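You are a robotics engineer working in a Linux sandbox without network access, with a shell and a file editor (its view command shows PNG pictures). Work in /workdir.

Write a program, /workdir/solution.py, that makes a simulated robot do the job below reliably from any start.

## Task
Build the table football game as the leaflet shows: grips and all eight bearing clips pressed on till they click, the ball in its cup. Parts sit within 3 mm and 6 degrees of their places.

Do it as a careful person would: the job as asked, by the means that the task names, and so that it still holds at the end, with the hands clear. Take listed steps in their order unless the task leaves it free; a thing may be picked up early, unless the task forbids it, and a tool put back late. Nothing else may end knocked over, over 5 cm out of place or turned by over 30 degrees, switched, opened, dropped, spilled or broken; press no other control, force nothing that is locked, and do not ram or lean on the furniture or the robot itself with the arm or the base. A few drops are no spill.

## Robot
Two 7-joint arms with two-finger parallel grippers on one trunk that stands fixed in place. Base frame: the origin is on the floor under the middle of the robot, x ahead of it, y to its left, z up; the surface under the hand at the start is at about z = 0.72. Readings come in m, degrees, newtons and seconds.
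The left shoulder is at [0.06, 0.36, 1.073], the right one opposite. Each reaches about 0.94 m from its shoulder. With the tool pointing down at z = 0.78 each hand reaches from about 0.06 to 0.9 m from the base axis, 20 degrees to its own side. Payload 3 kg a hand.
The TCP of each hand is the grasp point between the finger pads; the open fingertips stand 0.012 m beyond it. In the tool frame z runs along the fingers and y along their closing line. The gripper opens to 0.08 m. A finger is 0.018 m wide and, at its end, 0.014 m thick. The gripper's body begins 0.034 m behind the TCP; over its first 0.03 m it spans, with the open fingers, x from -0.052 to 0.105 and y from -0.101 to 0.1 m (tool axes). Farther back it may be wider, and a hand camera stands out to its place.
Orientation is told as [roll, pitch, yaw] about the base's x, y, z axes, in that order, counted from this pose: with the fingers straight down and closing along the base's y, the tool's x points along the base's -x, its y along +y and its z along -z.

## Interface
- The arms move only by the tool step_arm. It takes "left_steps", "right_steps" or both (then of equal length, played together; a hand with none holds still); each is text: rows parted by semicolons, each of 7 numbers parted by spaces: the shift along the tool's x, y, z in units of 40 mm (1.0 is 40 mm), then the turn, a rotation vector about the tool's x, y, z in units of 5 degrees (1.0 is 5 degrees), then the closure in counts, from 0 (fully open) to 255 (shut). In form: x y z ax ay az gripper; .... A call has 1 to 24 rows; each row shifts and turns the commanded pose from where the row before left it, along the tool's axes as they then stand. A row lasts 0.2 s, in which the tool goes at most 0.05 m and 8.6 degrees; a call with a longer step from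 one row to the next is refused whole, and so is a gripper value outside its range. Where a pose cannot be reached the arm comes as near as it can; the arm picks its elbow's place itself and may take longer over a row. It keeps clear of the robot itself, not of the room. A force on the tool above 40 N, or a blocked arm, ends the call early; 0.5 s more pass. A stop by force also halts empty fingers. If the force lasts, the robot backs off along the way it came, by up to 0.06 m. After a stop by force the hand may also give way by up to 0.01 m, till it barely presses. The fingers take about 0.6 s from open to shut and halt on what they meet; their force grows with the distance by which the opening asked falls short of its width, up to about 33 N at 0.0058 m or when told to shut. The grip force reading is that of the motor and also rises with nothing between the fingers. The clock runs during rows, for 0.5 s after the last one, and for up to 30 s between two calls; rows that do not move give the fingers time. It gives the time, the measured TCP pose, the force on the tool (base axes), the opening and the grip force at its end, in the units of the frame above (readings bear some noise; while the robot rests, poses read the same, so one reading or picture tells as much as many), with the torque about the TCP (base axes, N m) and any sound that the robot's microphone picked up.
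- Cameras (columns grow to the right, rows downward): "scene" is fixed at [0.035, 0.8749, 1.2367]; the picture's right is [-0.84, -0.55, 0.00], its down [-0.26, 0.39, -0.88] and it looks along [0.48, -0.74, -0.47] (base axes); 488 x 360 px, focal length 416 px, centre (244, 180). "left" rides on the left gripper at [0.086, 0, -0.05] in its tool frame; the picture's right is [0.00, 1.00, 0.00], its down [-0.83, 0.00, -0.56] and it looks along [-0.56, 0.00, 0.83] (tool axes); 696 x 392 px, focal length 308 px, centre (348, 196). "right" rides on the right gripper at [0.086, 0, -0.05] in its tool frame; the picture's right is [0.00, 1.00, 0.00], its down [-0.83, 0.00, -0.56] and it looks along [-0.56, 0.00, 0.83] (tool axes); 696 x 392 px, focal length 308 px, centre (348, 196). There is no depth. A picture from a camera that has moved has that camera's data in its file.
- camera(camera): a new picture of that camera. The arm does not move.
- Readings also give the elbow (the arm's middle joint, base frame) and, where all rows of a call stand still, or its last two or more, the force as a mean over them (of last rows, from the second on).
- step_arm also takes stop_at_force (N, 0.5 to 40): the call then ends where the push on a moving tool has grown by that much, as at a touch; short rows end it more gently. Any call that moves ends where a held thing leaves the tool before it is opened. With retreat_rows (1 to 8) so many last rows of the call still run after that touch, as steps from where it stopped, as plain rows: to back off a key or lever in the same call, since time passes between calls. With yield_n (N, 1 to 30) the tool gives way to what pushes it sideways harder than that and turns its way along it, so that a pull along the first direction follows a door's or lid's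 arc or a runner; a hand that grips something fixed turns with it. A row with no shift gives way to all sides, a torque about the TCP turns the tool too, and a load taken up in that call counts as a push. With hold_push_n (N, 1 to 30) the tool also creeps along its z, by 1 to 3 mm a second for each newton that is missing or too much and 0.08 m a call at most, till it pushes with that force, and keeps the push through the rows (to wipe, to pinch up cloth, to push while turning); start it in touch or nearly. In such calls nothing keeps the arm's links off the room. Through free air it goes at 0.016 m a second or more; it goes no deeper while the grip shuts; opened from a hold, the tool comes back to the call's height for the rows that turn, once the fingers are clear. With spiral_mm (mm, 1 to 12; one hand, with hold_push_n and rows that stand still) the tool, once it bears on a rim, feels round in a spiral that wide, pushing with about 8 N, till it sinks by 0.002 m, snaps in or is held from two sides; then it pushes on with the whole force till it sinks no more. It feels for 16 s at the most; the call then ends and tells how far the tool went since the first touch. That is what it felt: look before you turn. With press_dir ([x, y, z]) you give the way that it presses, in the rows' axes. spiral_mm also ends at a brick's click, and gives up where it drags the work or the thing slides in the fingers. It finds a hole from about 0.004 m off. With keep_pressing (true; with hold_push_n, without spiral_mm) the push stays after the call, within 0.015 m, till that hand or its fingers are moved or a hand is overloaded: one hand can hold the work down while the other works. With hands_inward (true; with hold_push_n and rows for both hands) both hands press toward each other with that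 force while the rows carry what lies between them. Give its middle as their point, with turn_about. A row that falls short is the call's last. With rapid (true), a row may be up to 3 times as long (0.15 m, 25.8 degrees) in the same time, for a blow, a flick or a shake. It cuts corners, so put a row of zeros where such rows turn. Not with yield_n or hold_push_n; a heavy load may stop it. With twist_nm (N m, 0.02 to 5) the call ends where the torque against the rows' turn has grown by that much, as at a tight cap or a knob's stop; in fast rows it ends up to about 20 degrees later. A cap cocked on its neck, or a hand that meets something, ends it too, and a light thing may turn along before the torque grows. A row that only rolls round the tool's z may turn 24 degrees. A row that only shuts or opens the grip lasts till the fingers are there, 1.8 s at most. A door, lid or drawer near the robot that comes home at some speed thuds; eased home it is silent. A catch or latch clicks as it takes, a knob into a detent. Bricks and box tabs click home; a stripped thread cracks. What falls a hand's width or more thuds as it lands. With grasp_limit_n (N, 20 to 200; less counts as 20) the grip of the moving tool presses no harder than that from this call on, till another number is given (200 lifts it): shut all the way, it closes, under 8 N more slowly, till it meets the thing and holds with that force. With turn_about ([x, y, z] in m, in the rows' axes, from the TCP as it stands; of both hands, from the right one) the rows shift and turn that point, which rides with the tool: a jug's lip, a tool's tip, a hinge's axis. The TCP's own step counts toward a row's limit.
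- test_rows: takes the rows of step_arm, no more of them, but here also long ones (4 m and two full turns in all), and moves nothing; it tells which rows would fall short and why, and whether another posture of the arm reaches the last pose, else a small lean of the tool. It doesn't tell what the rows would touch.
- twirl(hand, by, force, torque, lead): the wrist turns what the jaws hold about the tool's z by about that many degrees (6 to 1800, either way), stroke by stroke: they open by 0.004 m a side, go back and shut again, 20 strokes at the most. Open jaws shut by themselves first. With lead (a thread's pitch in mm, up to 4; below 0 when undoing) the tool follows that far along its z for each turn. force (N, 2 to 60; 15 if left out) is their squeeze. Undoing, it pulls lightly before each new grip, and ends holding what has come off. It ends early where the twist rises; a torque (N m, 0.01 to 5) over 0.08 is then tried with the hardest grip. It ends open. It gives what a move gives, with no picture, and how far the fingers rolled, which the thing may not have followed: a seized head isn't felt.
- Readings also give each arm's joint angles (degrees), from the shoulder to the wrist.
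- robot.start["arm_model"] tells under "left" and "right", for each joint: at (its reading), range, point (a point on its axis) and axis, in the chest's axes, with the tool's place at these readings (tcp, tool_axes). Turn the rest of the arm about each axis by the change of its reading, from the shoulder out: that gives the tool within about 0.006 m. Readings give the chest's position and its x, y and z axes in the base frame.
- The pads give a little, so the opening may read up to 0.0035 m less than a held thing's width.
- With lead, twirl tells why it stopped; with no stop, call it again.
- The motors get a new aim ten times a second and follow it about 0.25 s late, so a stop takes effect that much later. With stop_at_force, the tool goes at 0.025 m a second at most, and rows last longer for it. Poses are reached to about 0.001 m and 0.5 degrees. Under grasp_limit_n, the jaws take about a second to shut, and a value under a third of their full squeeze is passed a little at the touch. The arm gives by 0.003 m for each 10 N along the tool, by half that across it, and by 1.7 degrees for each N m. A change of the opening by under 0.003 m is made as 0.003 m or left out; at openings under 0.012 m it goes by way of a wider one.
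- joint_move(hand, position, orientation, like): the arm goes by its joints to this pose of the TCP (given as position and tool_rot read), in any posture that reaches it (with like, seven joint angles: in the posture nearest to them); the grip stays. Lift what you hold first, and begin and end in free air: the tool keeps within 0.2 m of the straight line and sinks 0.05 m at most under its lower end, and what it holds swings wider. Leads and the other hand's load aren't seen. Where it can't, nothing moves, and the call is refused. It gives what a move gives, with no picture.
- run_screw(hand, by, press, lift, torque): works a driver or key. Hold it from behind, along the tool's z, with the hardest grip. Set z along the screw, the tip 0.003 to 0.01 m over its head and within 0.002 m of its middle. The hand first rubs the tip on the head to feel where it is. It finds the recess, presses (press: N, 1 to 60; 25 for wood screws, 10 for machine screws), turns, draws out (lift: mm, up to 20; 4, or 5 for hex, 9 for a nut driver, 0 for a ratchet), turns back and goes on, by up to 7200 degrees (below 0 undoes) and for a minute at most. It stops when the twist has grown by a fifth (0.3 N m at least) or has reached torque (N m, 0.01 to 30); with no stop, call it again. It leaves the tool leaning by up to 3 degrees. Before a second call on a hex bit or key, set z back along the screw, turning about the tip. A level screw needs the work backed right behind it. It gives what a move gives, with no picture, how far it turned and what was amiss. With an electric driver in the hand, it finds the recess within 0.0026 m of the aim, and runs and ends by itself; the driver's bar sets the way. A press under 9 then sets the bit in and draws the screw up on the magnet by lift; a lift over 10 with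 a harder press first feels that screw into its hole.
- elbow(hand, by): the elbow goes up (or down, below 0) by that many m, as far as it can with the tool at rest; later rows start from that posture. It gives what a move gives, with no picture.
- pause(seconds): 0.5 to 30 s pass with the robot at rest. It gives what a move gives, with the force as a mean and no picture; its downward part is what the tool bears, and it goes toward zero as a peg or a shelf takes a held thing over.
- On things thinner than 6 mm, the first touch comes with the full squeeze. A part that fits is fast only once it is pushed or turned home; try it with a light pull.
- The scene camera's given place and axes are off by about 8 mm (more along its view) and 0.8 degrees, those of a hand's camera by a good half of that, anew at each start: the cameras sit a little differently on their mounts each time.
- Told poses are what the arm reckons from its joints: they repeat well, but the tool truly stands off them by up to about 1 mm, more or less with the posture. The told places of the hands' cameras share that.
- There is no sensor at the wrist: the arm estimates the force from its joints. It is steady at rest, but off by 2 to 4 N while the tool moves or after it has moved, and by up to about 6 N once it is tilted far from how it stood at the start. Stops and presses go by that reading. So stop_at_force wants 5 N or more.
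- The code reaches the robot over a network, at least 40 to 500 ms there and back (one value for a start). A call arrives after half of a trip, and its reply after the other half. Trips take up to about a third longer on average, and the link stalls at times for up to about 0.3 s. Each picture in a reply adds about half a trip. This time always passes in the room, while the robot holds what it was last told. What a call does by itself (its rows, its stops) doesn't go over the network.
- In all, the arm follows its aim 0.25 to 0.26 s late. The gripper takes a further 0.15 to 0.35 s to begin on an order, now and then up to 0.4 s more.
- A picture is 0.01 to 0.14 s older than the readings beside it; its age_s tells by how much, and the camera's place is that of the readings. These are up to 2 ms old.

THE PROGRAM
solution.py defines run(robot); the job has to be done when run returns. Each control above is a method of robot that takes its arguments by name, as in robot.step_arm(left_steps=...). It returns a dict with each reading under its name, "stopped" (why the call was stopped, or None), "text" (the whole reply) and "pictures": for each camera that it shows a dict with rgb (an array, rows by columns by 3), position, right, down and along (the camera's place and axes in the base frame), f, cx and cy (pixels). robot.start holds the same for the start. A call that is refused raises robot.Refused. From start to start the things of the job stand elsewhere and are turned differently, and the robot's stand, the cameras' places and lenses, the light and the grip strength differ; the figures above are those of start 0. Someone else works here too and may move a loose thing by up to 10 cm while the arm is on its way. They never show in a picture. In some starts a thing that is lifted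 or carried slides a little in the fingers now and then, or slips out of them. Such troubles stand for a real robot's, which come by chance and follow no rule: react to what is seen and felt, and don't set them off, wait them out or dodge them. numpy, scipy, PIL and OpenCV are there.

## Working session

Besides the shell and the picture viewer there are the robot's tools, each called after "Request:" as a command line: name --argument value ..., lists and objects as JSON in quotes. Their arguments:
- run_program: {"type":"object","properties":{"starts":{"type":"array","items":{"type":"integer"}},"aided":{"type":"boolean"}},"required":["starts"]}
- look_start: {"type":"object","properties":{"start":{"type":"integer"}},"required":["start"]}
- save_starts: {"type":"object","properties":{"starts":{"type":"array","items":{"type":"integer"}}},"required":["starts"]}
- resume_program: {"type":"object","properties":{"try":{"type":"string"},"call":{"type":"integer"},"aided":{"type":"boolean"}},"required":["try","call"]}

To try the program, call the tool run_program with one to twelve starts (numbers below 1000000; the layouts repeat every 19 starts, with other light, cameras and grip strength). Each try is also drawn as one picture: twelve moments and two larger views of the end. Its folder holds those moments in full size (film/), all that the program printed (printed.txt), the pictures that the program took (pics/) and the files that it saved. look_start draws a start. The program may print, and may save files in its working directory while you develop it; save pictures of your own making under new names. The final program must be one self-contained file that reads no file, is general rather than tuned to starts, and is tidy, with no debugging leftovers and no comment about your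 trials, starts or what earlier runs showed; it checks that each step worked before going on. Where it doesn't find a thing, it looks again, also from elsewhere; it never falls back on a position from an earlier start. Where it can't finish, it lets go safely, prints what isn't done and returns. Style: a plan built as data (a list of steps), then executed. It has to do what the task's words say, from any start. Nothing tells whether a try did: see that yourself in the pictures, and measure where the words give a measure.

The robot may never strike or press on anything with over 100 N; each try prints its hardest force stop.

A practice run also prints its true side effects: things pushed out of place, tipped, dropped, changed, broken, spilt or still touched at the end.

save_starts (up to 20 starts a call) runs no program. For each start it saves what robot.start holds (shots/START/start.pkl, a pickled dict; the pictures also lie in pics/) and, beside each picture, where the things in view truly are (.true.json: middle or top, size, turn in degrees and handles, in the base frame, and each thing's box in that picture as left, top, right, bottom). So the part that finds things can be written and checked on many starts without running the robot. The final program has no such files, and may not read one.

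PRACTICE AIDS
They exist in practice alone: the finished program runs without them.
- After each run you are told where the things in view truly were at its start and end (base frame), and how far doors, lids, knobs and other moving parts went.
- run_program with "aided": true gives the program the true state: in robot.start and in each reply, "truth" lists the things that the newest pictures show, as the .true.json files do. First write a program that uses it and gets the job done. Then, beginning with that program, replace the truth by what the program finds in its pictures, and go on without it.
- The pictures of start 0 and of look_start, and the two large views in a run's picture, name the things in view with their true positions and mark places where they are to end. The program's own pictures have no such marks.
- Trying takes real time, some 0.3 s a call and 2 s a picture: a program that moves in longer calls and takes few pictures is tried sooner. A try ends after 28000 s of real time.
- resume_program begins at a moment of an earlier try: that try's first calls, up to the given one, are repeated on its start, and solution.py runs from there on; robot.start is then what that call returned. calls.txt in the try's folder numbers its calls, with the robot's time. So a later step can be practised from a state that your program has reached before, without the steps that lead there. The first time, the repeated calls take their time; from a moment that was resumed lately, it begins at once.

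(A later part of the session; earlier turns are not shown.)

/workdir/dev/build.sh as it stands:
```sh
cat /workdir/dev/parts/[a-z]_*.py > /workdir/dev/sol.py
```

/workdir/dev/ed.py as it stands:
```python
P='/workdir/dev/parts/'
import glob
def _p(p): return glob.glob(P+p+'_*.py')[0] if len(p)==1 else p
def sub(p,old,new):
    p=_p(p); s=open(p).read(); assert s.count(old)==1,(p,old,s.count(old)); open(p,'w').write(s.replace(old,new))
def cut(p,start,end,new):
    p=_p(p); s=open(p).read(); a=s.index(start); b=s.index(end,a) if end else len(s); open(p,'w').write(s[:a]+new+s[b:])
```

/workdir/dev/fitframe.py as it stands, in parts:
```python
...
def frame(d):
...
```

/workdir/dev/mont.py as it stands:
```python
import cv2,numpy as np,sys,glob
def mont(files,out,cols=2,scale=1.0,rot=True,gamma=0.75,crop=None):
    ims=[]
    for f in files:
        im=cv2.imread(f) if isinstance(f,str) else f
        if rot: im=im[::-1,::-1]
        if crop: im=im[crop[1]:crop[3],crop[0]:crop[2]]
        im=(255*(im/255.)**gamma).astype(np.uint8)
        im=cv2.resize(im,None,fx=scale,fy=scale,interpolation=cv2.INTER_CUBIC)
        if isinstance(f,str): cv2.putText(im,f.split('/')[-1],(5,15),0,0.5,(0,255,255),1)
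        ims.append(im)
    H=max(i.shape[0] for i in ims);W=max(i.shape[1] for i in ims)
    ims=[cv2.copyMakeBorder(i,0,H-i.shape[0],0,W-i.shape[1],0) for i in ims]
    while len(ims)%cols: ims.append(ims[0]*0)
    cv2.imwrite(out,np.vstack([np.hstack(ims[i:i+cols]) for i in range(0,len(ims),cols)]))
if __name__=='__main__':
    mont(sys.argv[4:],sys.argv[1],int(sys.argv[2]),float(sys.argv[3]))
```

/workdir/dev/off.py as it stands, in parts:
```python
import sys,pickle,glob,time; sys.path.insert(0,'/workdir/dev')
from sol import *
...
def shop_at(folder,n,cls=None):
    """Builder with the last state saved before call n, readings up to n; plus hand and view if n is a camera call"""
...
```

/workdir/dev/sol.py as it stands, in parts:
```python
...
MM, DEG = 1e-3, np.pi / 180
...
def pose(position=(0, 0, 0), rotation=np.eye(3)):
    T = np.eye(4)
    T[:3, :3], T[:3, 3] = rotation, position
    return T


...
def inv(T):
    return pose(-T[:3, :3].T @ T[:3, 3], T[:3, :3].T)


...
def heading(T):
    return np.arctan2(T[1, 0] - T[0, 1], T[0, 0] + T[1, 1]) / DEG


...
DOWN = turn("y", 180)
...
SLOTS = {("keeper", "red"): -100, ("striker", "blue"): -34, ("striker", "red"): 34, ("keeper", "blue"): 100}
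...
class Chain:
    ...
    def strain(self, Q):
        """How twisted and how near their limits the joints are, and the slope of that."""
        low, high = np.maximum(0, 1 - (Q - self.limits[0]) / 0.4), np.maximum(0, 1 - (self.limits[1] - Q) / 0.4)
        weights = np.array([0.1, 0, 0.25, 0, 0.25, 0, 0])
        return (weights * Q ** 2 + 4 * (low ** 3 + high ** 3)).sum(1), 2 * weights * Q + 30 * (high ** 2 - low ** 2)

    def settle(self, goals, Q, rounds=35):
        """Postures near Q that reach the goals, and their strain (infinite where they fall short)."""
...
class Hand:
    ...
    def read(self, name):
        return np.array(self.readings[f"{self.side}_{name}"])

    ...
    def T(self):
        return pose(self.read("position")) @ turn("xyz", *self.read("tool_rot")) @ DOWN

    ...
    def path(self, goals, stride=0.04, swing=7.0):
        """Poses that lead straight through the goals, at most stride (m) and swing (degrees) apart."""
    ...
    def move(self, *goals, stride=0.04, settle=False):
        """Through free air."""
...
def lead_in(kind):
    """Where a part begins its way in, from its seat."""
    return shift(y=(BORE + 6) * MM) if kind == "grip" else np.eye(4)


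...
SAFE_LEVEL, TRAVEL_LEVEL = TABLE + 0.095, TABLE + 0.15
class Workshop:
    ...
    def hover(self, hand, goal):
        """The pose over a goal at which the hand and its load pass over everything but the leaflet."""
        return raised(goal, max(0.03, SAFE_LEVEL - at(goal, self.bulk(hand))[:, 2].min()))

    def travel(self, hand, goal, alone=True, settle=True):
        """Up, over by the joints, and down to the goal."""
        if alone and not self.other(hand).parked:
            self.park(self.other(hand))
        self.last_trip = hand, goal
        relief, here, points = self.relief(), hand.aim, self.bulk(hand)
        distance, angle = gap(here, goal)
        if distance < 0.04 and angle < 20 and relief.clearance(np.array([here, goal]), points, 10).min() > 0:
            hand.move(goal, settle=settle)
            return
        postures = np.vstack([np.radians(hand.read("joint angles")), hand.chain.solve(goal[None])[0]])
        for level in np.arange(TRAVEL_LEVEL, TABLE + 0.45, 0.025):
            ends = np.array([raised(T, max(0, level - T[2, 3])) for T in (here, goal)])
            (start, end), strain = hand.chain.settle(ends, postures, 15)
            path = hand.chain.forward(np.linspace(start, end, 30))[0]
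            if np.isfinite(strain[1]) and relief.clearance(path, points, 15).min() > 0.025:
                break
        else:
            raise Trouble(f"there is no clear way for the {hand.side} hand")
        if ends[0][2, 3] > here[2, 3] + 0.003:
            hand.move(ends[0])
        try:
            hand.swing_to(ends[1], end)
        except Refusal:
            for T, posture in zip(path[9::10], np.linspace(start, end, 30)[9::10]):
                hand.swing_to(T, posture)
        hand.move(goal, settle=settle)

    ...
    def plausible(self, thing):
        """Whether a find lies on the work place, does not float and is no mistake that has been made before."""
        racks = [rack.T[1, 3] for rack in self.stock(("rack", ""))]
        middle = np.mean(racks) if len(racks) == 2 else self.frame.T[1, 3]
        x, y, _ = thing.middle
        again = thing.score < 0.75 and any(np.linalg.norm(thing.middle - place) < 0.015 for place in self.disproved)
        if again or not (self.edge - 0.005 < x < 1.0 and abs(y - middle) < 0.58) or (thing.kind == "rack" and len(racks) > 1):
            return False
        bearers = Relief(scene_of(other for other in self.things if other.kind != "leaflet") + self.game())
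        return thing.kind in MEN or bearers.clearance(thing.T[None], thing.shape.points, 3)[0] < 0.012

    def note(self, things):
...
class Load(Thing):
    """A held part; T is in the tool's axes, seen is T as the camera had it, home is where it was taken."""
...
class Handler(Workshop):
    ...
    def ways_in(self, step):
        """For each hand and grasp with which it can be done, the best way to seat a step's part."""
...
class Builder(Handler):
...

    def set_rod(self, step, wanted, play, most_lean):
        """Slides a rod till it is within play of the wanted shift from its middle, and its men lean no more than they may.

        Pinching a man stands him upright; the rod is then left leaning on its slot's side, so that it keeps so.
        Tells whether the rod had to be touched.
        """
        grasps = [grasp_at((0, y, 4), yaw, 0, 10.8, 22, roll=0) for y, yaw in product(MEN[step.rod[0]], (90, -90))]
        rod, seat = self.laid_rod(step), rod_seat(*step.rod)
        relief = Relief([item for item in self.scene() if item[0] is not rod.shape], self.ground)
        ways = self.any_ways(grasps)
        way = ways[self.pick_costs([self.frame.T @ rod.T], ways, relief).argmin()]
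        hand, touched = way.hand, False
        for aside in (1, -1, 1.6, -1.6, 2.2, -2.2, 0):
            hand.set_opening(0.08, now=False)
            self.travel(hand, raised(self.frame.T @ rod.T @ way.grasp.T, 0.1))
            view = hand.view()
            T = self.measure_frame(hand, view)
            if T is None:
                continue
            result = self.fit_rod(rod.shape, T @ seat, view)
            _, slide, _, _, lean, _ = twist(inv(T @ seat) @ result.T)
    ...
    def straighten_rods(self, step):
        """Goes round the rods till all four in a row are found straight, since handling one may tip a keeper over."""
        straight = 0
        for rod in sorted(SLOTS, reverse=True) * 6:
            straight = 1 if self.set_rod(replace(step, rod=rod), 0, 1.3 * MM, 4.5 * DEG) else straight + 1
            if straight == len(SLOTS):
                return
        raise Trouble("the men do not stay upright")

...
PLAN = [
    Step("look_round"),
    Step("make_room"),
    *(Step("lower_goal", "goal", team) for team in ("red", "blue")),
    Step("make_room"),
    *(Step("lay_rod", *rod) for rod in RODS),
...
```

```bash
cd /workdir; for d in runs/030_start*; do echo -n "${d#runs/030_start}: "; sed -n '/## STEP 21/,$p' $d/trace.txt | grep -E "# rod |## STEP" | sed -E 's/.*## STEP.*/|/; s/.*# rod [0-9.]+ [0-9]+ (.*)mm (.*)deg next (.*)/\1,\2\/\3/; s/\/1$//; s/\/-1$/*/; s/\/.*/**/' | tr '\n' ' '; echo; done; grep -n -i "above 40\|force on\|overload\|blocked" runs/030_start21[34]/trace.txt | cut -c1-330
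```

```text
201: | -2.0,14.1 1.0,0.7* -3.7,-1.3 -0.1,0.1* -0.4,-15.2 0.4,2.8* -3.2,-15.4 -0.4,3.1* 1.1,-0.2 -0.1,0.3 0.2,2.9 | | 1.0,0.0 -0.1,-0.4 0.2,3.0 -0.4,3.3 | 
202: | -3.2,0.6 0.2,-0.1* -1.6,-0.3 -0.4,0.2* -0.4,15.5 -0.3,1.1* -3.3,-15.1 0.4,3.5* 0.2,0.3 -0.1,0.2 0.1,-15.4 0.4,8.3* -0.4,-3.2** -0.1,3.7 0.3,0.1 -0.3,0.1 | | 0.1,-0.0 -0.3,0.1 0.2,-3.1 0.6,3.7 | 
204: | -3.5,-4.0 0.6,-0.0* -1.9,13.0 0.5,1.3* -3.1,15.5 -0.0,1.3* -0.5,15.2 0.2,2.3* 0.6,-0.3 0.5,0.5 -0.2,1.6 | | 0.6,-0.2 0.5,-0.0 -0.1,1.2 0.1,2.4 | 
205: | -3.3,-0.4 -1.1,0.2* -0.2,1.0 -3.4,-15.4 -0.3,2.6* 0.7,15.5 -0.2,1.7* -1.1,0.3 -0.1,1.0 -0.4,2.7 | | -1.1,0.0 -0.2,1.0 -0.3,2.8 -0.0,1.8 | 
206: | -3.5,-0.9 -0.2,0.1* -4.2,-5.0 0.1,-0.2* -1.2,-15.3 -0.4,3.4* -2.8,-15.1 0.3,3.0* -0.2,0.0 0.2,-0.1 -0.2,3.5 | | -0.3,0.1 0.3,0.6 -0.2,3.4 0.3,3.0 | 
207: | -1.1,-7.9 -0.0,1.4* -0.8,-1.6 -2.6,-15.5 -0.1,2.9* -2.0,-15.0 -0.2,15.5* 1.1,-2.7** -0.2,-0.2 -0.9,0.3 0.1,5.9 -0.7,1.2* 1.1,-2.8 -0.2,0.0 -1.0,-0.3 | | -0.2,1.1 -0.9,-0.3 -0.5,1.2 1.0,-2.6 | 
209: | -0.7,-0.3 -4.0,2.9 -0.4,0.3* -0.7,-15.4 0.2,2.6* -2.3,-15.5 -0.1,13.0* -0.2,-3.3** -0.7,-0.5 -0.3,-0.8 0.8,8.4 -1.1,1.0* -0.0,-6.6 -0.5,5.5* 1.0,-2.5** -0.6,-0.6 -0.3,0.3 -0.5,8.0 0.1,1.8* 0.3,-5.6 0.4,2.6* -0.6,0.2 -0.1,-0.5 0.4,3.2 | | -0.6,0.1 -0.2,-0.2 0.6,3.2 0.0,2.8 | 
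212: | -2.3,-1.4 -0.2,-0.3* -0.8,0.9 -3.6,15.3 0.5,1.6* -1.6,15.2 -0.4,1.3* -0.3,0.1 -0.9,0.9 0.9,0.8 | | -0.4,-1.2 -0.8,1.0 0.8,1.4 -0.5,1.3 | 
213: | -2.2,-0.3 -0.4,0.0* -0.2,0.5 -2.8,15.3 0.7,0.8* -0.2,-15.1 -0.2,3.2* -0.4,0.1 -0.2,0.6 0.2,1.0 | | -0.5,0.1 -0.1,0.2 -0.2,1.0 -0.2,3.2 | 
214: | -2.2,-1.6 0.6,-0.6* 0.2,0.4 -3.0,-5.9 0.7,2.5* -1.7,-15.3 0.4,7.8* -0.0,-2.4** 0.8,0.9 0.1,-0.0 -0.0,6.1 -0.2,1.4* 0.1,-3.7 0.5,-2.1 0.3,-0.0 | | 0.7,-1.2 0.1,-0.5 -0.1,1.1 -0.0,-3.7 | 
215: | 0.1,-0.1 -1.9,9.8 -1.0,-0.6* -1.0,-15.4 -0.3,2.5* -1.5,15.5 0.6,1.2* 0.1,-0.2 -1.1,-0.1 -0.3,-15.4 -0.4,3.0* 0.6,7.9 0.2,1.6* 0.1,0.1 -1.1,0.5 -0.3,-15.3 0.2,2.8* -0.2,13.0 -0.2,1.4* 0.2,-1.1 -1.2,1.0 0.1,-15.4 -0.3,9.6* 0.4,-1.9** -0.5,9.9 -0.5,1.6* 0.2,0.2 -1.2,0.0 0.1,-5.5 0.6,2.8* -0.8,4.2 0.1,1.5 -1.2,-0.2 | | 0.1,1.4 -1.2,-0.4 0.7,2.8 -0.8,4.3 | 
216: | -0.2,-0.4 -2.0,-0.0 -0.4,-0.1* -1.3,-15.4 0.7,3.0* -2.2,-15.4 -0.1,2.7* 0.1,0.1 -0.2,-0.2 0.1,2.8 | | 0.0,0.0 -0.3,0.3 -0.3,2.8 0.2,2.8 | 
runs/030_start213/trace.txt:66:53 step_arm {'stop_at_force': 6} t110.8 r p[460.9, -369.6, 742.2] r[0.2, 10.0, 0.2] F[0.2, -0.2, 1.0] w56.6 stopped in row 5 (right hand): the force on the tool changed by as much as was asked; the commanded pose now lies on the row's line, as far along as the tool got stopped in row 5 (right hand)
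runs/030_start213/trace.txt:90:72 step_arm {'stop_at_force': 6} t146.9 l p[460.4, 480.2, 735.7] r[0.1, -0.2, -90.2] F[1.1, 1.2, 2.0] w18.4 stopped in row 6 (left hand): the force on the tool changed by as much as was asked; the commanded pose now lies on the row's line, as far along as the tool got stopped in row 6 (left hand)=t
runs/030_start213/trace.txt:112:89 step_arm {'stop_at_force': 6} t181.4 l p[410.5, 379.5, 737.7] r[0.2, -15.1, 179.9] F[-0.1, 1.4, 1.3] w18.2 stopped in row 6 (left hand): the force on the tool changed by as much as was asked; the commanded pose now lies on the row's line, as far along as the tool got stopped in row 6 (left hand
runs/030_start213/trace.txt:134:106 step_arm {'stop_at_force': 6} t214.1 l p[740.9, 329.8, 735.3] r[-0.2, 0.1, -179.8] F[1.1, 0.8, 1.8] w18.6 stopped in row 6 (left hand): the force on the tool changed by as much as was asked; the commanded pose now lies on the row's line, as far along as the tool got stopped in row 6 (left hand
runs/030_start213/trace.txt:163:127 step_arm {'stop_at_force': 6} t256.2 r p[403.2, 2.3, 787.0] r[0.1, -0.1, -2.9] F[-0.8, 0.9, 2.0] w57.3 stopped in row 5 (right hand): the force on the tool changed by as much as was asked; the commanded pose now lies on the row's line, as far along as the tool got stopped in row 5 (right hand)
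runs/030_start213/trace.txt:167:130 step_arm {'stop_at_force': 6} t260.2 r p[401.5, 2.2, 784.3] r[0.2, -0.1, -2.9] F[0.9, 1.2, 1.4] w57.3 stopped in row 5 (right hand): the force on the tool changed by as much as was asked; the commanded pose now lies on the row's line, as far along as the tool got stopped in row 5 (right hand)=
runs/030_start213/trace.txt:251:185 step_arm {'stop_at_force': 6} t364.4 r p[596.0, -14.8, 787.1] r[0.1, 0.2, 87.2] F[-1.5, 0.2, 1.8] w5.1 stopped in row 15 (right hand): the force on the tool changed by as much as was asked; the commanded pose now lies on the row's line, as far along as the tool got stopped in row 15 (right han
runs/030_start213/trace.txt:280:205 step_arm {'stop_at_force': 6} t404.5 l p[529.0, 6.2, 788.8] r[-0.2, 0.1, -92.4] F[-0.3, 1.5, 1.2] w5.3 stopped in row 15 (left hand): the force on the tool changed by as much as was asked; the commanded pose now lies on the row's line, as far along as the tool got stopped in row 15 (left hand)
runs/030_start213/trace.txt:307:223 step_arm {'stop_at_force': 6} t438.3 l p[663.5, 12.5, 790.3] r[0.1, -4.8, -92.4] F[0.7, 0.8, -0.6] w5.1 stopped in row 15 (left hand): the force on the tool changed by as much as was asked; the commanded pose now lies on the row's line, as far along as the tool got stopped in row 15 (left hand
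runs/030_start213/trace.txt:334:241 step_arm {'stop_at_force': 6} t474.4 l p[467.6, 89.6, 813.2] r[0.1, 0.0, -2.4] F[0.5, 1.2, 0.2] w18.4 stopped in row 6 (left hand): the force on the tool changed by as much as was asked; the commanded pose now lies on the row's line, as far along as the tool got stopped in row 6 (left hand)=th
runs/030_start213/trace.txt:338:244 step_arm {'stop_at_force': 6} t478.3 l p[467.9, 88.7, 814.1] r[0.1, 0.0, -2.4] F[0.4, 2.3, 1.3] w18.4 stopped in row 5 (left hand): the force on the tool changed by as much as was asked; the commanded pose now lies on the row's line, as far along as the tool got stopped in row 5 (left hand)=th
runs/030_start213/trace.txt:342:247 step_arm {'stop_at_force': 6} t483.1 l p[467.1, 90.5, 804.8] r[0.1, 0.0, -2.4] F[0.1, 1.4, 1.4] w18.4 stopped in row 10 (left hand): the force on the tool changed by as much as was asked; the commanded pose now lies on the row's line, as far along as the tool got stopped in row 10 (left hand)=
runs/030_start213/trace.txt:376:272 step_arm {'stop_at_force': 6} t526.5 l p[533.0, 87.6, 814.2] r[0.0, 0.1, -2.4] F[0.6, 1.1, 2.3] w18.4 stopped in row 5 (left hand): the force on the tool passed its limit at 40 N (the readings are from after the stop); the commanded pose is now the measured one stops so far=1, the hardest at 4
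runs/030_start213/trace.txt:380:275 step_arm {'stop_at_force': 6} t530.7 l p[533.4, 87.0, 814.4] r[0.0, 0.1, -2.4] F[0.8, 1.0, 0.8] w18.4 stopped in row 6 (left hand): the force on the tool changed by as much as was asked; the commanded pose now lies on the row's line, as far along as the tool got stops so far=1, the hardest at 
runs/030_start213/trace.txt:384:278 step_arm {'stop_at_force': 6} t534.7 l p[533.4, 88.3, 814.5] r[0.0, 0.1, -2.4] F[1.3, 1.3, 1.1] w18.4 stopped in row 6 (left hand): the force on the tool changed by as much as was asked; the commanded pose now lies on the row's line, as far along as the tool got stops so far=1, the hardest at 
runs/030_start213/trace.txt:388:281 step_arm {'stop_at_force': 6} t539.6 l p[531.5, 87.9, 804.8] r[0.0, 0.1, -2.4] F[-0.8, 1.7, 0.9] w18.4 stopped in row 10 (left hand): the force on the tool changed by as much as was asked; the commanded pose now lies on the row's line, as far along as the tool got stops so far=1, the hardest a
runs/030_start213/trace.txt:457:332 step_arm {'stop_at_force': 6} t620.7 l p[667.1, 81.4, 805.2] r[0.2, 0.1, -2.4] F[0.0, 1.5, 2.2] w18.4 stopped in row 10 (left hand): the force on the tool changed by as much as was asked; the commanded pose now lies on the row's line, as far along as the tool got stops so far=1, the hardest at
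runs/030_start213/trace.txt:494:360 step_arm {'stop_at_force': 6} t661.3 r p[460.6, -91.7, 807.8] r[0.0, 24.1, -2.9] F[-0.3, -1.0, 3.2] w18.6 stopped in row 10 (right hand): the force on the tool changed by as much as was asked; the commanded pose now lies on the row's line, as far along as the tool got stops so far=1, the harde
runs/030_start213/trace.txt:548:399 step_arm {'stop_at_force': 6} t727.7 r p[526.2, -94.3, 807.5] r[-0.1, 23.9, -2.8] F[-2.4, -0.9, 0.3] w18.6 stopped in row 10 (right hand): the force on the tool changed by as much as was asked; the commanded pose now lies on the row's line, as far along as the tool got stops so far=1, the hard
runs/030_start213/trace.txt:581:423 step_arm {'stop_at_force': 6} t765.5 r p[593.5, -97.7, 806.2] r[-0.1, 11.9, -2.7] F[-0.4, -0.5, 1.2] w18.6 stopped in row 10 (right hand): the force on the tool changed by as much as was asked; the commanded pose now lies on the row's line, as far along as the tool got stops so far=1, the hard
runs/030_start213/trace.txt:616:449 step_arm {'stop_at_force': 6} t807.5 l p[660.5, -100.3, 814.0] r[-0.1, 0.1, -2.2] F[-0.1, 1.9, 1.7] w18.6 stopped in row 7 (left hand): the force on the tool changed by as much as was asked; the commanded pose now lies on the row's line, as far along as the tool got stops so far=1, the hardest
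runs/030_start213/trace.txt:620:452 step_arm {'stop_at_force': 6} t811.7 l p[660.8, -100.1, 814.2] r[-0.1, 0.1, -2.2] F[-0.2, 1.9, 1.9] w18.6 stopped in row 7 (left hand): the force on the tool changed by as much as was asked; the commanded pose now lies on the row's line, as far along as the tool got stops so far=1, the hardest
runs/030_start213/trace.txt:624:455 step_arm {'stop_at_force': 6} t815.9 l p[660.8, -101.5, 813.8] r[-0.1, 0.1, -2.2] F[0.1, 1.4, 0.3] w18.6 stopped in row 7 (left hand): the force on the tool changed by as much as was asked; the commanded pose now lies on the row's line, as far along as the tool got stops so far=1, the hardest 
runs/030_start213/trace.txt:628:458 step_arm {'stop_at_force': 6} t820.1 l p[662.0, -101.0, 813.9] r[-0.1, 0.1, -2.2] F[1.0, 0.8, 2.0] w18.6 stopped in row 6 (left hand): the force on the tool changed by as much as was asked; the commanded pose now lies on the row's line, as far along as the tool got stops so far=1, the hardest 
runs/030_start213/trace.txt:632:461 step_arm {'stop_at_force': 6} t824.4 l p[658.2, -100.2, 812.2] r[-0.1, 0.1, -2.2] F[0.5, 0.8, 0.3] w18.6 stopped in row 7 (left hand): the force on the tool changed by as much as was asked; the commanded pose now lies on the row's line, as far along as the tool got stops so far=1, the hardest 
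runs/030_start213/trace.txt:636:464 step_arm {'stop_at_force': 6} t828.6 l p[662.1, -99.7, 813.9] r[-0.1, 0.1, -2.2] F[0.0, 1.3, 0.5] w18.6 stopped in row 7 (left hand): the force on the tool changed by as much as was asked; the commanded pose now lies on the row's line, as far along as the tool got stops so far=1, the hardest a
runs/030_start213/trace.txt:640:467 step_arm {'stop_at_force': 6} t832.7 l p[661.8, -101.4, 813.9] r[-0.1, 0.1, -2.2] F[0.1, 1.2, 0.2] w18.6 stopped in row 6 (left hand): the force on the tool changed by as much as was asked; the commanded pose now lies on the row's line, as far along as the tool got stops so far=1, the hardest 
runs/030_start213/trace.txt:644:470 step_arm {'stop_at_force': 6} t837.6 l p[658.3, -99.6, 804.5] r[-0.1, 0.1, -2.2] F[0.2, 1.4, 2.0] w18.6 stopped in row 10 (left hand): the force on the tool changed by as much as was asked; the commanded pose now lies on the row's line, as far along as the tool got stops so far=1, the hardest 
runs/030_start213/trace.txt:701:514 step_arm {'stop_at_force': 6} t906.9 r p[456.5, -153.0, 786.6] r[0.1, -0.1, 87.2] F[-1.6, -1.0, 0.7] w19.4 stopped in row 19 (right hand): the force on the tool changed by as much as was asked; the commanded pose now lies on the row's line, as far along as the tool got stops so far=1, the hard
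runs/030_start213/trace.txt:760:560 step_arm {'stop_at_force': 6} t985.9 r p[590.6, -157.0, 787.5] r[0.0, 0.2, 87.2] F[-1.5, 1.3, 1.0] w19.4 stopped in row 20 (right hand): the force on the tool changed by as much as was asked; the commanded pose now lies on the row's line, as far along as the tool got stops so far=1, the hardes
runs/030_start213/trace.txt:814:602 step_arm {'stop_at_force': 6} t1056.3 l p[537.0, 151.5, 790.4] r[0.3, 33.9, 87.8] F[-0.4, 2.0, 1.2] w19.4 stopped in row 18 (left hand): the force on the tool changed by as much as was asked; the commanded pose now lies on the row's line, as far along as the tool got stops so far=1, the hardes
runs/030_start213/trace.txt:875:650 step_arm {'stop_at_force': 6} t1134.6 l p[671.0, 143.6, 788.6] r[0.0, 11.9, -92.7] F[0.5, 1.8, 0.7] w19.5 stopped in row 18 (left hand): the force on the tool changed by as much as was asked; the commanded pose now lies on the row's line, as far along as the tool got stops so far=1, the hardes
runs/030_start213/trace.txt:1002:746 step_arm {'stop_at_force': 6} t1291.5 l p[569.5, 85.0, 822.3] r[-0.1, 20.0, -2.6] F[-1.3, 2.8, 1.5] w17.4 stopped in row 8 (left hand): the force on the tool changed by as much as was asked; the commanded pose now lies on the row's line, as far along as the tool got stops so far=1, the hardes
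runs/030_start214/trace.txt:77:61 step_arm {'stop_at_force': 6} t111.5 l p[430.1, 240.6, 736.8] r[-0.1, 9.9, 45.1] F[-1.1, -1.4, 1.7] w55.7 stopped in row 6 (left hand): the force on the tool changed by as much as was asked; the commanded pose now lies on the row's line, as far along as the tool got stopped in row 6 (left hand)=
runs/030_start214/trace.txt:99:78 step_arm {'stop_at_force': 6} t143.2 l p[489.8, 399.6, 735.0] r[0.0, -0.1, -45.3] F[0.1, -1.3, 1.0] w25.8 stopped in row 6 (left hand): the force on the tool changed by as much as was asked; the commanded pose now lies on the row's line, as far along as the tool got stopped in row 6 (left hand)=
runs/030_start214/trace.txt:123:97 step_arm {'stop_at_force': 6} t176.0 r p[450.5, -310.3, 736.9] r[-0.1, 9.9, -90.1] F[1.3, -0.3, 1.0] w18.6 stopped in row 5 (right hand): the force on the tool changed by as much as was asked; the commanded pose now lies on the row's line, as far along as the tool got stopped in row 5 (right ha
runs/030_start214/trace.txt:150:116 step_arm {'stop_at_force': 6} t206.2 r p[392.2, -45.0, 786.6] r[0.1, 0.0, 1.0] F[0.6, 0.4, 0.7] w57.5 stopped in row 6 (right hand): the force on the tool changed by as much as was asked; the commanded pose now lies on the row's line, as far along as the tool got stopped in row 6 (right hand)=
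runs/030_start214/trace.txt:154:119 step_arm {'stop_at_force': 6} t209.2 r p[389.4, -45.6, 783.7] r[0.0, 0.0, 1.1] F[0.2, -0.8, -0.1] w57.5 stopped in row 4 (right hand): the force on the tool passed its limit at 40 N (the readings are from after the stop); the commanded pose is now the measured one stops so far=1, the hardest a
runs/030_start214/trace.txt:171:130 step_arm {'stop_at_force': 8} t226.3 l p[382.5, 420.7, 780.4] r[0.1, 0.0, 101.6] F[-0.2, -0.3, 1.2] w69.9 stopped in row 4 (left hand): the force on the tool changed by as much as was asked; the commanded pose now lies on the row's line, as far along as the tool got stops so far=1, the hardest
runs/030_start214/trace.txt:172:131 step_arm {'stop_at_force': 8} t227.4 l p[382.7, 420.7, 780.4] r[0.0, 0.0, 101.6] F[-0.6, -0.5, 1.7] w69.9 stopped in row 1 (left hand): the force on the tool changed by as much as was asked; the commanded pose now lies on the row's line, as far along as the tool got stops so far=1, the hardest
runs/030_start214/trace.txt:204:154 step_arm {'stop_at_force': 6} t271.7 l p[711.0, -38.1, 828.1] r[0.0, -0.1, 1.4] F[-0.5, -0.2, 1.5] w58.0 stopped in row 6 (left hand): the force on the tool changed by as much as was asked; the commanded pose now lies on the row's line, as far along as the tool got stops so far=1, the hardest 
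runs/030_start214/trace.txt:208:157 step_arm {'stop_at_force': 6} t275.1 l p[710.8, -39.2, 828.2] r[0.0, -0.1, 1.4] F[-1.2, -0.6, 0.5] w58.0 stopped in row 5 (left hand): the force on the tool changed by as much as was asked; the commanded pose now lies on the row's line, as far along as the tool got stops so far=1, the hardest 
runs/030_start214/trace.txt:213:161 step_arm {'stop_at_force': 6} t284.1 l p[710.9, -37.2, 778.3] r[0.0, -0.1, 1.4] F[-2.2, -0.3, 1.4] w58.0 stopped in row 6 (left hand): the force on the tool changed by as much as was asked; the commanded pose now lies on the row's line, as far along as the tool got stops so far=1, the hardest 
runs/030_start214/trace.txt:217:164 step_arm {'stop_at_force': 6} t287.6 l p[712.4, -37.1, 775.2] r[0.0, -0.1, 1.4] F[-2.0, -1.4, 1.1] w58.0 stopped in row 5 (left hand): the force on the tool changed by as much as was asked; the commanded pose now lies on the row's line, as far along as the tool got stops so far=1, the hardest 
runs/030_start214/trace.txt:248:184 step_arm {'stop_at_force': 6} t319.7 r p[452.3, -65.4, 787.0] r[0.2, 0.0, 91.1] F[0.3, 0.7, 0.8] w5.3 stopped in row 15 (right hand): the force on the tool changed by as much as was asked; the commanded pose now lies on the row's line, as far along as the tool got stops so far=1, the hardest a
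runs/030_start214/trace.txt:275:202 step_arm {'stop_at_force': 6} t348.9 r p[585.9, -48.8, 788.4] r[0.0, 0.0, 91.0] F[1.3, -0.4, 0.9] w5.3 stopped in row 15 (right hand): the force on the tool changed by as much as was asked; the commanded pose now lies on the row's line, as far along as the tool got stops so far=1, the hardest 
runs/030_start214/trace.txt:304:222 step_arm {'stop_at_force': 6} t382.1 l p[517.5, -34.1, 787.0] r[-0.1, 0.1, -88.5] F[-1.1, 0.0, 1.9] w5.3 stopped in row 15 (left hand): the force on the tool changed by as much as was asked; the commanded pose now lies on the row's line, as far along as the tool got stops so far=1, the hardest
runs/030_start214/trace.txt:358:258 step_arm {'stop_at_force': 6} t443.6 l p[449.4, 46.8, 804.6] r[-0.1, 0.0, 1.2] F[-2.3, -0.9, 1.8] w18.6 stopped in row 10 (left hand): the force on the tool changed by as much as was asked; the commanded pose now lies on the row's line, as far along as the tool got stops so far=1, the hardest 
runs/030_start214/trace.txt:392:283 step_arm {'stop_at_force': 6} t478.5 l p[516.3, 48.7, 806.1] r[0.0, -10.0, -178.5] F[-0.3, 0.9, 1.7] w18.6 stopped in row 10 (left hand): the force on the tool changed by as much as was asked; the commanded pose now lies on the row's line, as far along as the tool got stops so far=1, the harde
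runs/030_start214/trace.txt:425:307 step_arm {'stop_at_force': 6} t511.8 l p[582.1, 50.2, 812.7] r[0.2, -0.1, 1.7] F[-0.2, 0.2, 2.5] w18.6 stopped in row 6 (left hand): the force on the tool changed by as much as was asked; the commanded pose now lies on the row's line, as far along as the tool got stops so far=1, the hardest at
runs/030_start214/trace.txt:429:310 step_arm {'stop_at_force': 6} t515.3 l p[583.1, 50.6, 813.9] r[0.1, -0.1, 1.7] F[-0.1, -0.5, 1.3] w18.6 stopped in row 5 (left hand): the force on the tool changed by as much as was asked; the commanded pose now lies on the row's line, as far along as the tool got stops so far=1, the hardest a
runs/030_start214/trace.txt:433:313 step_arm {'stop_at_force': 6} t518.6 l p[583.0, 48.8, 813.9] r[0.2, -0.1, 1.7] F[-0.1, -0.2, 1.7] w18.6 stopped in row 5 (left hand): the force on the tool changed by as much as was asked; the commanded pose now lies on the row's line, as far along as the tool got stops so far=1, the hardest a
runs/030_start214/trace.txt:437:316 step_arm {'stop_at_force': 6} t522.0 l p[585.0, 49.8, 813.7] r[0.1, -0.1, 1.7] F[-1.4, 0.0, 1.2] w18.6 stopped in row 6 (left hand): the force on the tool changed by as much as was asked; the commanded pose now lies on the row's line, as far along as the tool got stops so far=1, the hardest at
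runs/030_start214/trace.txt:441:319 step_arm {'stop_at_force': 6} t526.4 l p[581.4, 50.2, 804.3] r[0.1, -0.1, 1.7] F[-2.5, -0.8, 2.6] w18.6 stopped in row 10 (left hand): the force on the tool changed by as much as was asked; the commanded pose now lies on the row's line, as far along as the tool got stops so far=1, the hardest 
runs/030_start214/trace.txt:476:345 step_arm {'stop_at_force': 6} t560.6 r p[649.6, 52.7, 806.3] r[-0.1, 12.1, 1.4] F[-0.6, 0.5, 1.0] w18.6 stopped in row 10 (right hand): the force on the tool changed by as much as was asked; the commanded pose now lies on the row's line, as far along as the tool got stops so far=1, the hardest
runs/030_start214/trace.txt:511:371 step_arm {'stop_at_force': 6} t595.5 r p[454.3, -135.0, 804.6] r[0.0, 0.1, 1.2] F[0.0, 0.5, 0.6] w18.6 stopped in row 10 (right hand): the force on the tool changed by as much as was asked; the commanded pose now lies on the row's line, as far along as the tool got stops so far=1, the hardest 
runs/030_start214/trace.txt:543:394 step_arm {'stop_at_force': 6} t625.6 r p[519.8, -133.2, 804.8] r[0.0, -0.3, 1.3] F[-0.2, 0.0, 0.9] w18.6 stopped in row 10 (right hand): the force on the tool changed by as much as was asked; the commanded pose now lies on the row's line, as far along as the tool got stops so far=1, the hardes
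runs/030_start214/trace.txt:576:418 step_arm {'stop_at_force': 6} t664.9 r p[587.8, -131.1, 804.9] r[-0.1, -0.2, 1.2] F[1.1, -0.3, -0.3] w18.6 stopped in row 10 (right hand): the force on the tool changed by as much as was asked; the commanded pose now lies on the row's line, as far along as the tool got stops so far=1, the hard
runs/030_start214/trace.txt:612:445 step_arm {'stop_at_force': 6} t700.2 l p[652.9, -130.3, 812.8] r[-0.1, 0.1, 1.5] F[-2.0, 1.0, 1.6] w18.6 stopped in row 7 (left hand): the force on the tool changed by as much as was asked; the commanded pose now lies on the row's line, as far along as the tool got stops so far=1, the hardest 
runs/030_start214/trace.txt:616:448 step_arm {'stop_at_force': 6} t703.9 l p[654.0, -130.9, 814.2] r[-0.2, 0.1, 1.5] F[-1.3, 0.4, 2.1] w18.6 stopped in row 6 (left hand): the force on the tool changed by as much as was asked; the commanded pose now lies on the row's line, as far along as the tool got stops so far=1, the hardest 
runs/030_start214/trace.txt:620:451 step_arm {'stop_at_force': 6} t707.4 l p[652.9, -130.2, 812.8] r[-0.1, 0.1, 1.5] F[-1.5, 0.0, 1.7] w18.6 stopped in row 6 (left hand): the force on the tool changed by as much as was asked; the commanded pose now lies on the row's line, as far along as the tool got stops so far=1, the hardest 
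runs/030_start214/trace.txt:624:454 step_arm {'stop_at_force': 6} t711.8 l p[652.2, -130.1, 804.9] r[-0.1, 0.1, 1.5] F[-2.4, -0.6, 2.6] w18.6 stopped in row 10 (left hand): the force on the tool changed by as much as was asked; the commanded pose now lies on the row's line, as far along as the tool got stops so far=1, the hardes
runs/030_start214/trace.txt:665:484 step_arm {'stop_at_force': 6} t758.2 r p[470.0, -390.1, 735.1] r[0.0, -0.2, 179.7] F[0.7, 0.2, 0.0] w55.7 stopped in row 6 (right hand): the force on the tool changed by as much as was asked; the commanded pose now lies on the row's line, as far along as the tool got stops so far=1, the hardes
runs/030_start214/trace.txt:703:514 step_arm {'stop_at_force': 6} t803.8 r p[455.1, -196.3, 786.9] r[0.3, 0.1, 91.2] F[0.2, -0.4, -0.1] w19.6 stopped in row 19 (right hand): the force on the tool changed by as much as was asked; the commanded pose now lies on the row's line, as far along as the tool got stops so far=1, the harde
runs/030_start214/trace.txt:762:560 step_arm {'stop_at_force': 6} t870.3 r p[588.7, -191.9, 787.5] r[0.0, 0.1, 91.3] F[0.2, -0.5, 0.2] w19.6 stopped in row 20 (right hand): the force on the tool changed by as much as was asked; the commanded pose now lies on the row's line, as far along as the tool got stops so far=1, the hardes
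runs/030_start214/trace.txt:823:608 step_arm {'stop_at_force': 6} t939.4 l p[512.8, 124.9, 789.2] r[0.1, -20.1, -88.8] F[-0.9, 0.4, 3.2] w19.6 stopped in row 12 (left hand): the force on the tool changed by as much as was asked; the commanded pose now lies on the row's line, as far along as the tool got stops so far=1, the harde
runs/030_start214/trace.txt:828:612 step_arm {'stop_at_force': 6} t943.5 l p[513.4, 127.6, 788.7] r[0.1, -20.1, -88.8] F[0.2, 1.3, 3.1] w19.6 stopped in row 5 (left hand): the force on the tool changed by as much as was asked; the commanded pose now lies on the row's line, as far along as the tool got stops so far=1, the hardest
runs/030_start214/trace.txt:833:616 step_arm {'stop_at_force': 6} t947.5 l p[512.8, 128.7, 788.1] r[0.1, -20.1, -88.8] F[-1.3, 1.0, 4.5] w19.6 stopped in row 4 (left hand): the force on the tool changed by as much as was asked; the commanded pose now lies on the row's line, as far along as the tool got stops so far=1, the hardes
runs/030_start214/trace.txt:838:620 step_arm {'stop_at_force': 6} t951.6 l p[512.4, 128.1, 788.2] r[0.3, -20.3, -88.6] F[0.5, -0.1, 5.3] w19.6 stopped in row 5 (left hand): the force on the tool changed by as much as was asked; the commanded pose now lies on the row's line, as far along as the tool got stops so far=1, the hardes
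runs/030_start214/trace.txt:843:624 step_arm {'stop_at_force': 6} t955.7 l p[511.8, 128.5, 788.7] r[0.3, -20.2, -88.6] F[2.1, -1.0, 2.4] w19.6 stopped in row 5 (left hand): the force on the tool changed by as much as was asked; the commanded pose now lies on the row's line, as far along as the tool got stops so far=1, the hardes
runs/030_start214/trace.txt:848:628 step_arm {'stop_at_force': 6} t961.2 l p[512.4, 114.6, 789.1] r[0.2, -20.2, -88.6] F[-0.1, -0.6, 3.2] w19.6 stopped in row 12 (left hand): the force on the tool changed by as much as was asked; the commanded pose now lies on the row's line, as far along as the tool got stops so far=1, the hard
runs/030_start214/trace.txt:913:680 step_arm {'stop_at_force': 6} t1036.6 l p[646.8, 114.9, 787.0] r[0.2, 0.0, 91.5] F[0.0, 1.4, 1.5] w19.6 stopped in row 18 (left hand): the force on the tool changed by as much as was asked; the commanded pose now lies on the row's line, as far along as the tool got stops so far=1, the hardest 
runs/030_start214/trace.txt:1077:803 step_arm {'stop_at_force': 6} t1217.2 l p[546.5, 49.2, 820.1] r[-0.1, 0.1, 31.4] F[-0.7, -0.9, 2.5] w18.4 stopped in row 8 (left hand): the force on the tool changed by as much as was asked; the commanded pose now lies on the row's line, as far along as the tool got stops so far=1, the hardes
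```

```bash
cd /workdir; grep -n "TROUBLE" runs/030_start{202,206,213,214}/trace.txt | cut -c1-200; n=$(grep -n "fell short by 57" runs/030_start202/trace.txt | tail -1 | cut -d: -f1); sed -n "$((n-12)),$((n+6))p" runs/030_start202/trace.txt | cut -c1-230
```

```text
runs/030_start202/trace.txt:221:   # TROUBLE lower red goal the left hand fell short by 1 mm (stopped in row 3 (left hand): the held thing left the tool; the commanded pose is now the measured one)
runs/030_start202/trace.txt:1119:   # TROUBLE press blue grip on the blue keeper rod the right hand fell short by 57 mm (None)
runs/030_start206/trace.txt:1114:   # TROUBLE place ball the ball could not be taken
runs/030_start213/trace.txt:517:   # TROUBLE press clip on the blue striker rod at the wall without the cup the fingers did not shut on the clip as they should
runs/030_start214/trace.txt:173:   # TROUBLE lower blue goal the left hand has met something
837 joint_move  t1345.6 r p[451.0, 323.1, 870.1] r[0.0, 0.3, 108.0] F[-2.1, -0.9, -0.2] w31.6 
838 step_arm  t1347.5 r p[451.8, 322.8, 827.2] r[0.0, 0.1, 108.3] F[-2.0, -2.4, 0.2] w80.0 
839 camera right
   # inspect grip 0.98 33 [0.43, 1.13, -0.0, -0.0, 0.0, 7.3]
840 step_arm  t1349.1 r p[451.9, 323.7, 827.2] r[0.1, 0.1, 108.6] F[-2.3, -2.2, 0.3] w31.7 
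841 step_arm {'stop_at_force': 8} t1353.4 r p[451.0, 323.9, 735.2] r[0.1, 0.1, 108.6] F[-2.1, -1.9, 0.0] w31.7 
842 step_arm  t1354.6 r p[451.1, 324.0, 735.4] r[0.1, 0.1, 108.6] F[-1.6, -1.7, 0.9] w19.6 
843 camera right
   # load grip [0.89, 0.89, 0.89, 0.89, 0.9] 84 w19.6 [0.07, 0.55, 1.35] true[0.1, -0.7, -0.0] tilt90
   # bore 33.148 629.6743
844 step_arm  t1356.0 r p[451.1, 324.0, 830.1] r[0.2, 0.2, 108.6] F[-1.7, -2.0, -0.7] w19.6 
845 step_arm  t1358.1 r p[449.9, 323.0, 1037.9] r[0.0, 0.1, 108.6] F[-1.4, -1.0, 0.9] w19.6 
   # TROUBLE press blue grip on the blue keeper rod the right hand fell short by 57 mm (None)
   # set down grip [0.38, 0.33, 0.73] 45.0
846 joint_move  t1360.2 r p[378.8, 331.6, 870.6] r[0.0, -0.1, 135.0] F[-0.1, -3.0, 0.3] w19.6 
847 step_arm  t1361.4 r p[378.7, 332.2, 830.5] r[0.0, -0.1, 134.9] F[0.3, -1.9, 0.7] w19.6 
848 step_arm {'stop_at_force': 8} t1365.3 r p[378.3, 332.2, 747.4] r[0.0, -0.1, 134.9] F[-1.1, -1.0, 0.2] w19.6 
849 step_arm {'stop_at_force': 6} t1367.0 r p[378.6, 333.0, 735.2] r[0.0, -0.1, 134.9] F[-1.0, -3.0, 4.6] w19.6 
850 step_arm  t1368.6 r p[378.7, 333.0, 735.2] r[0.0, -0.1, 134.9] F[-0.2, -2.2, 0.3] w31.6 
```

```bash
cd /workdir; sed -n '/## STEP 22/,/## STEP 23/p' runs/030_start206/trace.txt | grep "#" | cut -c1-150 | head -48
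```

```text
   ## STEP 22 place ball cpu166 real1391
   # take left  ball [0.466, 0.4541, 0.7299] grasp [-0.0, -0.0, 9.0] 0.0 0.0
   # inspect ball 0.75 0 [-0.91, 0.69, 0.0, 0.0, 0.0, -342.29]
   # take left  ball [0.4651, 0.4548, 0.7299] grasp [0.0, -0.0, 9.0] 0.0 0.0
   # inspect ball 0.76 0 [0.26, -0.28, 0.0, 0.0, 0.0, -313.97]
   # take left  ball [0.4652, 0.4544, 0.7299] grasp [0.0, -0.0, 9.0] 0.0 0.0
   # inspect ball 0.78 0 [-0.12, -0.1, 0.0, 0.0, 0.0, -316.01]
   # take left  ball [0.4651, 0.4544, 0.7299] grasp [0.0, -0.0, 9.0] 0.0 0.0
   # inspect ball 0.74 0 [-0.0, 0.08, 0.0, -0.0, 0.0, 376.75]
   # take left  ball [0.4651, 0.4545, 0.7299] grasp [0.0, -0.0, 9.0] 0.0 0.0
   # inspect ball 0.79 0 [-0.03, -0.17, 0.0, -0.0, 0.0, 1617.95]
   # take left  ball [0.465, 0.4544, 0.7299] grasp [-0.0, -0.0, 9.0] 0.0 0.0
   # inspect ball 0.75 0 [-0.13, -0.01, 0.0, 0.0, -0.0, 340.56]
   # take left  ball [0.4649, 0.4542, 0.7299] grasp [-0.0, -0.0, 9.0] 0.0 0.0
   # inspect ball 0.79 0 [0.21, -0.08, 0.0, 0.0, -0.0, -741.67]
   # take left  ball [0.4651, 0.4544, 0.7299] grasp [-0.0, -0.0, 9.0] 0.0 0.0
   # inspect ball 0.75 0 [0.14, -0.3, 0.0, -0.0, -0.0, 396.87]
   # take left  ball [0.4654, 0.4543, 0.7299] grasp [-0.0, -0.0, 9.0] 0.0 0.0
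   # inspect ball 0.74 0 [0.04, 0.08, 0.0, 0.0, -0.0, -343.54]
   # take left  ball [0.4653, 0.4543, 0.7299] grasp [-0.0, -0.0, 9.0] 0.0 0.0
   # inspect ball 0.79 0 [-0.24, 0.19, 0.0, -0.0, 0.0, 1562.65]
   # TROUBLE place ball the ball could not be taken
   # gone clip [0.5528, 0.2385, 0.72] 0.3684
   # noted 
   # take left  ball [0.4656, 0.454, 0.7299] grasp [0.0, 0.0, 9.0] 0.0 0.0
   # inspect ball 0.78 0 [0.89, -0.28, 0.0, -0.0, 0.0, 383.37]
   # take left  ball [0.4652, 0.4549, 0.7299] grasp [0.0, 0.0, 9.0] 0.0 0.0
   # inspect ball 0.72 0 [-0.09, 0.37, 0.0, 0.0, -0.0, -389.41]
   # take left  ball [0.4651, 0.4545, 0.7299] grasp [0.0, 0.0, 9.0] 0.0 0.0
   # inspect ball 0.78 0 [-0.11, -0.41, 0.0, -0.0, 0.0, -39.25]
   # load ball [0.57, 0.57, 0.56, 0.25, 0.11] 72 w18.2 [-0.5572, 0.0095, 0.0] true[-0.6, 0.2, 0.1] tilt0
   # load ball [0.77, 0.37, 0.77, 0.79, 0.23] 64 w17.8 [0.43, -2.05, 0.0] true[0.1, 1.1, -1.9] tilt1
   # frame 0.97 950 [-0.8, 0.4405, 0.6549, -0.5355, -0.9213, -0.3645]
   # enter (0, 0) h1.7 [-0.7394, 0.4405]
   # seated ball 0.98 106 [1.0111, 0.964, 0.5701, -0.4274, 0.7153, -0.5389]
   ## STEP 23 straighten rods cpu183 real1456
```

```bash
cd /workdir; export OMP_NUM_THREADS=1 OPENBLAS_NUM_THREADS=1; cat > /tmp/e.py <<'E'
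import sys; sys.path.insert(0,'/workdir/dev')
from ed import *
sub('h','''            return False
        if np.linalg.norm(thing.middle - middle) > 0.008''','''            return False
        if kind == "ball":
            thing.T = pose(thing.middle, expected[:3, :3])
        if np.linalg.norm(thing.middle - middle) > 0.008''')
sub('g','''            (start, end), strain = hand.chain.settle(ends, postures, 15)
            path''','''            (higher, end), strain = hand.chain.settle(ends, postures, 15)
            if level == TRAVEL_LEVEL or np.isfinite(strain[0]):
                top, start = ends[0], higher
            path''')
sub('g','''        if ends[0][2, 3] > here[2, 3] + 0.003:
            hand.move(ends[0])
''','''        if top[2, 3] > here[2, 3] + 0.003:
            hand.move(top)
''')
sub('i','def set_rod(self, step, wanted, play, most_lean):','def set_rod(self, step, wanted, play, most_lean, side=1):')
sub('i','for aside in (1, -1, 1.6, -1.6, 2.2, -2.2, 0):','for aside in np.multiply(side, (1, -1, 1.6, -1.6, 2.2, -2.2, 0)):')
sub('i','''        for rod in sorted(SLOTS, reverse=True) * 6:
            straight = 1 if self.set_rod(replace(step, rod=rod), 0, 1.3 * MM, 4.5 * DEG) else straight + 1
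''','''        for side, rod in product((1, -1) * 3, sorted(SLOTS, reverse=True)):
            straight = 1 if self.set_rod(replace(step, rod=rod), 0, 1.3 * MM, 4.5 * DEG, side) else straight + 1
''')
E
python /tmp/e.py; sh dev/build.sh; cat > /tmp/q.py <<'E'
import sys; sys.path.insert(0,'/workdir/dev')
from off import *
shop,_,_=shop_at('030_start202',844); step=PLAN[20]; print(step)
hand=shop.hands[1]; hand.aim=hand.T; shop.hands[0].parked=True
hand.move=lambda *g,**k: print('move',g[-1][:3,3],heading(g[-1]@DOWN)); hand.swing_to=lambda T,q: print('swing',T[:3,3],np.degrees(q).round())
print(hand.read('joint angles'), [ (t.kind,t.middle) for t in shop.things if t.kind=='leaflet'])
for w in sorted(shop.ways_in(step),key=lambda w:w.cost+w.grasp.cost)[:4]:
    hand.held=Load('grip','blue',inv(w.grasp.shut),1,0,w.grasp); print(w.hand.side,round(w.cost,1),w.grasp.cost)
    try: shop.travel(hand,shop.hover(hand,shop.frame.T@w.seat@lead_in('grip')@w.grasp.T))
    except Trouble as e: print(e)
E
python /tmp/q.py
```

```text
press blue grip on the blue keeper rod
[ 55.3  64.7   9.5  52.2  -9.6  64.  -44.9] [('leaflet', array([ 0.799, -0.013,  0.854]))]
right 0.2 0.48
move [0.451 0.324 0.87 ] 108.59965093344071
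swing [ 0.345 -0.151  0.87 ] [ 25.  -6.  14. 159. -14.  35. -38.]
move [ 0.345 -0.151  0.832] 89.15655932449783
right 0.7 0.0
move [0.451 0.324 0.87 ] 108.59965093344071
swing [ 0.345 -0.152  0.87 ] [ 26.  -8.  11. 165.   4.  23. -56.]
move [ 0.345 -0.152  0.83 ] 89.15655932449783
right 1.4 0.4
move [0.451 0.324 0.87 ] 108.59965093344071
swing [ 0.345 -0.152  0.87 ] [ 31.  -9.   7. 167.  30.  17. -79.]
move [ 0.345 -0.152  0.832] 89.15655932449783
right 1.5 0.48
move [0.451 0.324 0.87 ] 108.59965093344071
swing [ 0.345 -0.152  0.87 ] [ 30.  -9.   9. 167.  38.  17.  94.]
move [ 0.345 -0.152  0.832] -90.84344067550217
```

```bash
cd /workdir; export OMP_NUM_THREADS=1 OPENBLAS_NUM_THREADS=1; sed -n 1098,1108p runs/030_start202/trace.txt | grep "#" | cut -c1-170; sed -i 's/key=lambda w:w.cost+w.grasp.cost)\[:4\]/key=lambda w:w.grasp.cost)[:2]/; s/^print(hand.read.*/print([(t.kind,t.middle) for t in shop.things if t.kind not in ("leaflet","rack")])/' /tmp/q.py; python /tmp/q.py
```

```text
   # frame 0.97 870 [0.49, 1.8, -0.03, -0.36, 3.66, -5.88]
   # rod 0.77 100 -0.3mm -1.1deg next 1
   # take right blue grip [0.4519, 0.3205, 0.73] grasp [-0.0, 2.0, 5.5] 0.0 0.0
press blue grip on the blue keeper rod
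[('grip', array([0.452, 0.321, 0.73 ])), ('ring', array([0.355, 0.435, 0.724])), ('clip', array([ 0.53 , -0.136,  0.729])), ('clip', array([ 0.502, -0.292,  0.729])), ('clip', array([0.594, 0.252, 0.729])), ('ball', array([0.41, 0.39, 0.73]))]
right 2.0 0.0
move [0.451 0.324 1.02 ] 108.59965093344071
swing [ 0.345 -0.152  1.095] [ -72.   69.  128.  145.  -48.   92. -189.]
move [ 0.345 -0.152  0.83 ] -90.84344067550217
right 0.7 0.0
move [0.451 0.324 0.87 ] 108.59965093344071
swing [ 0.345 -0.152  0.87 ] [ 26.  -8.  11. 165.   4.  23. -56.]
move [ 0.345 -0.152  0.83 ] 89.15655932449783
```

```bash
cd /workdir; export OMP_NUM_THREADS=1 OPENBLAS_NUM_THREADS=1; grep -h "noted\|gone\|examined" runs/030_start202/trace.txt | cut -c1-260 | head -24; python - <<'E'
import cv2,glob,numpy as np
f=sorted(glob.glob('/workdir/runs/030_start202/film/*.png')); a,b=[cv2.resize(cv2.imread(x),None,fx=1.4,fy=1.4,interpolation=cv2.INTER_CUBIC) for x in (f[0],f[-1])]
cv2.imwrite('/workdir/tmp/a.png',np.hstack([a,b]))
E
```

```text
   # noted rack:0.65@570,343 bstriker:0.85@540,345 bkeeper:0.81@600,344 rack:0.65@571,-324 rkeeper:0.84@540,-325 rstriker:0.86@601,-324
   # noted rgrip:0.55@421,725(no) rgoal:0.93@661,-24 rgrip:0.91@319,-272 rgrip:0.94@488,-315 rgrip:0.51@638,-775(no) bgoal:0.90@310,295 bgrip:0.91@453,320 bgrip:0.91@460,455 clip:0.54@172,468(no) clip:0.90@300,201 clip:0.81@350,477 ring:0.74@355,433 clip:0.91@
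   # noted 
   # noted clip:0.50@502,-292
   # noted 
   # noted clip:0.86@594,252
   # examined ('goal', 'red') [0.658, -0.0444, 0.7365] 4 4 -> [0.6581, -0.0441, 0.7365] 4 0.9121 7027.9434 | red goal true[-0.1, 0.1, -0.5] tilt90 h33
   # noted 
   # noted clip:0.74@535,-137
   # examined ('goal', 'red') [0.45, -0.22, 0.7365] 4 4 -> [0.4498, -0.2194, 0.7365] 4 0.9168 8411.3242 | red goal true[-0.8, -0.6, -0.5] tilt90 h33
   # examined ('goal', 'red') [0.36, -0.2, 0.7476] 0 4 -> [0.3708, -0.2104, 0.7438] 0 0.8759 9813.4766 | red goal true[0.2, -0.6, 0.2] tilt0 h48
   # examined ('grip', 'blue') [0.38, 0.33, 0.73] 0 4 -> [0.3799, 0.3307, 0.73] 0 0.8114 13.9085 | rod grip true[1.1, 0.3, 0.0] tilt90 h20
   # noted 
```

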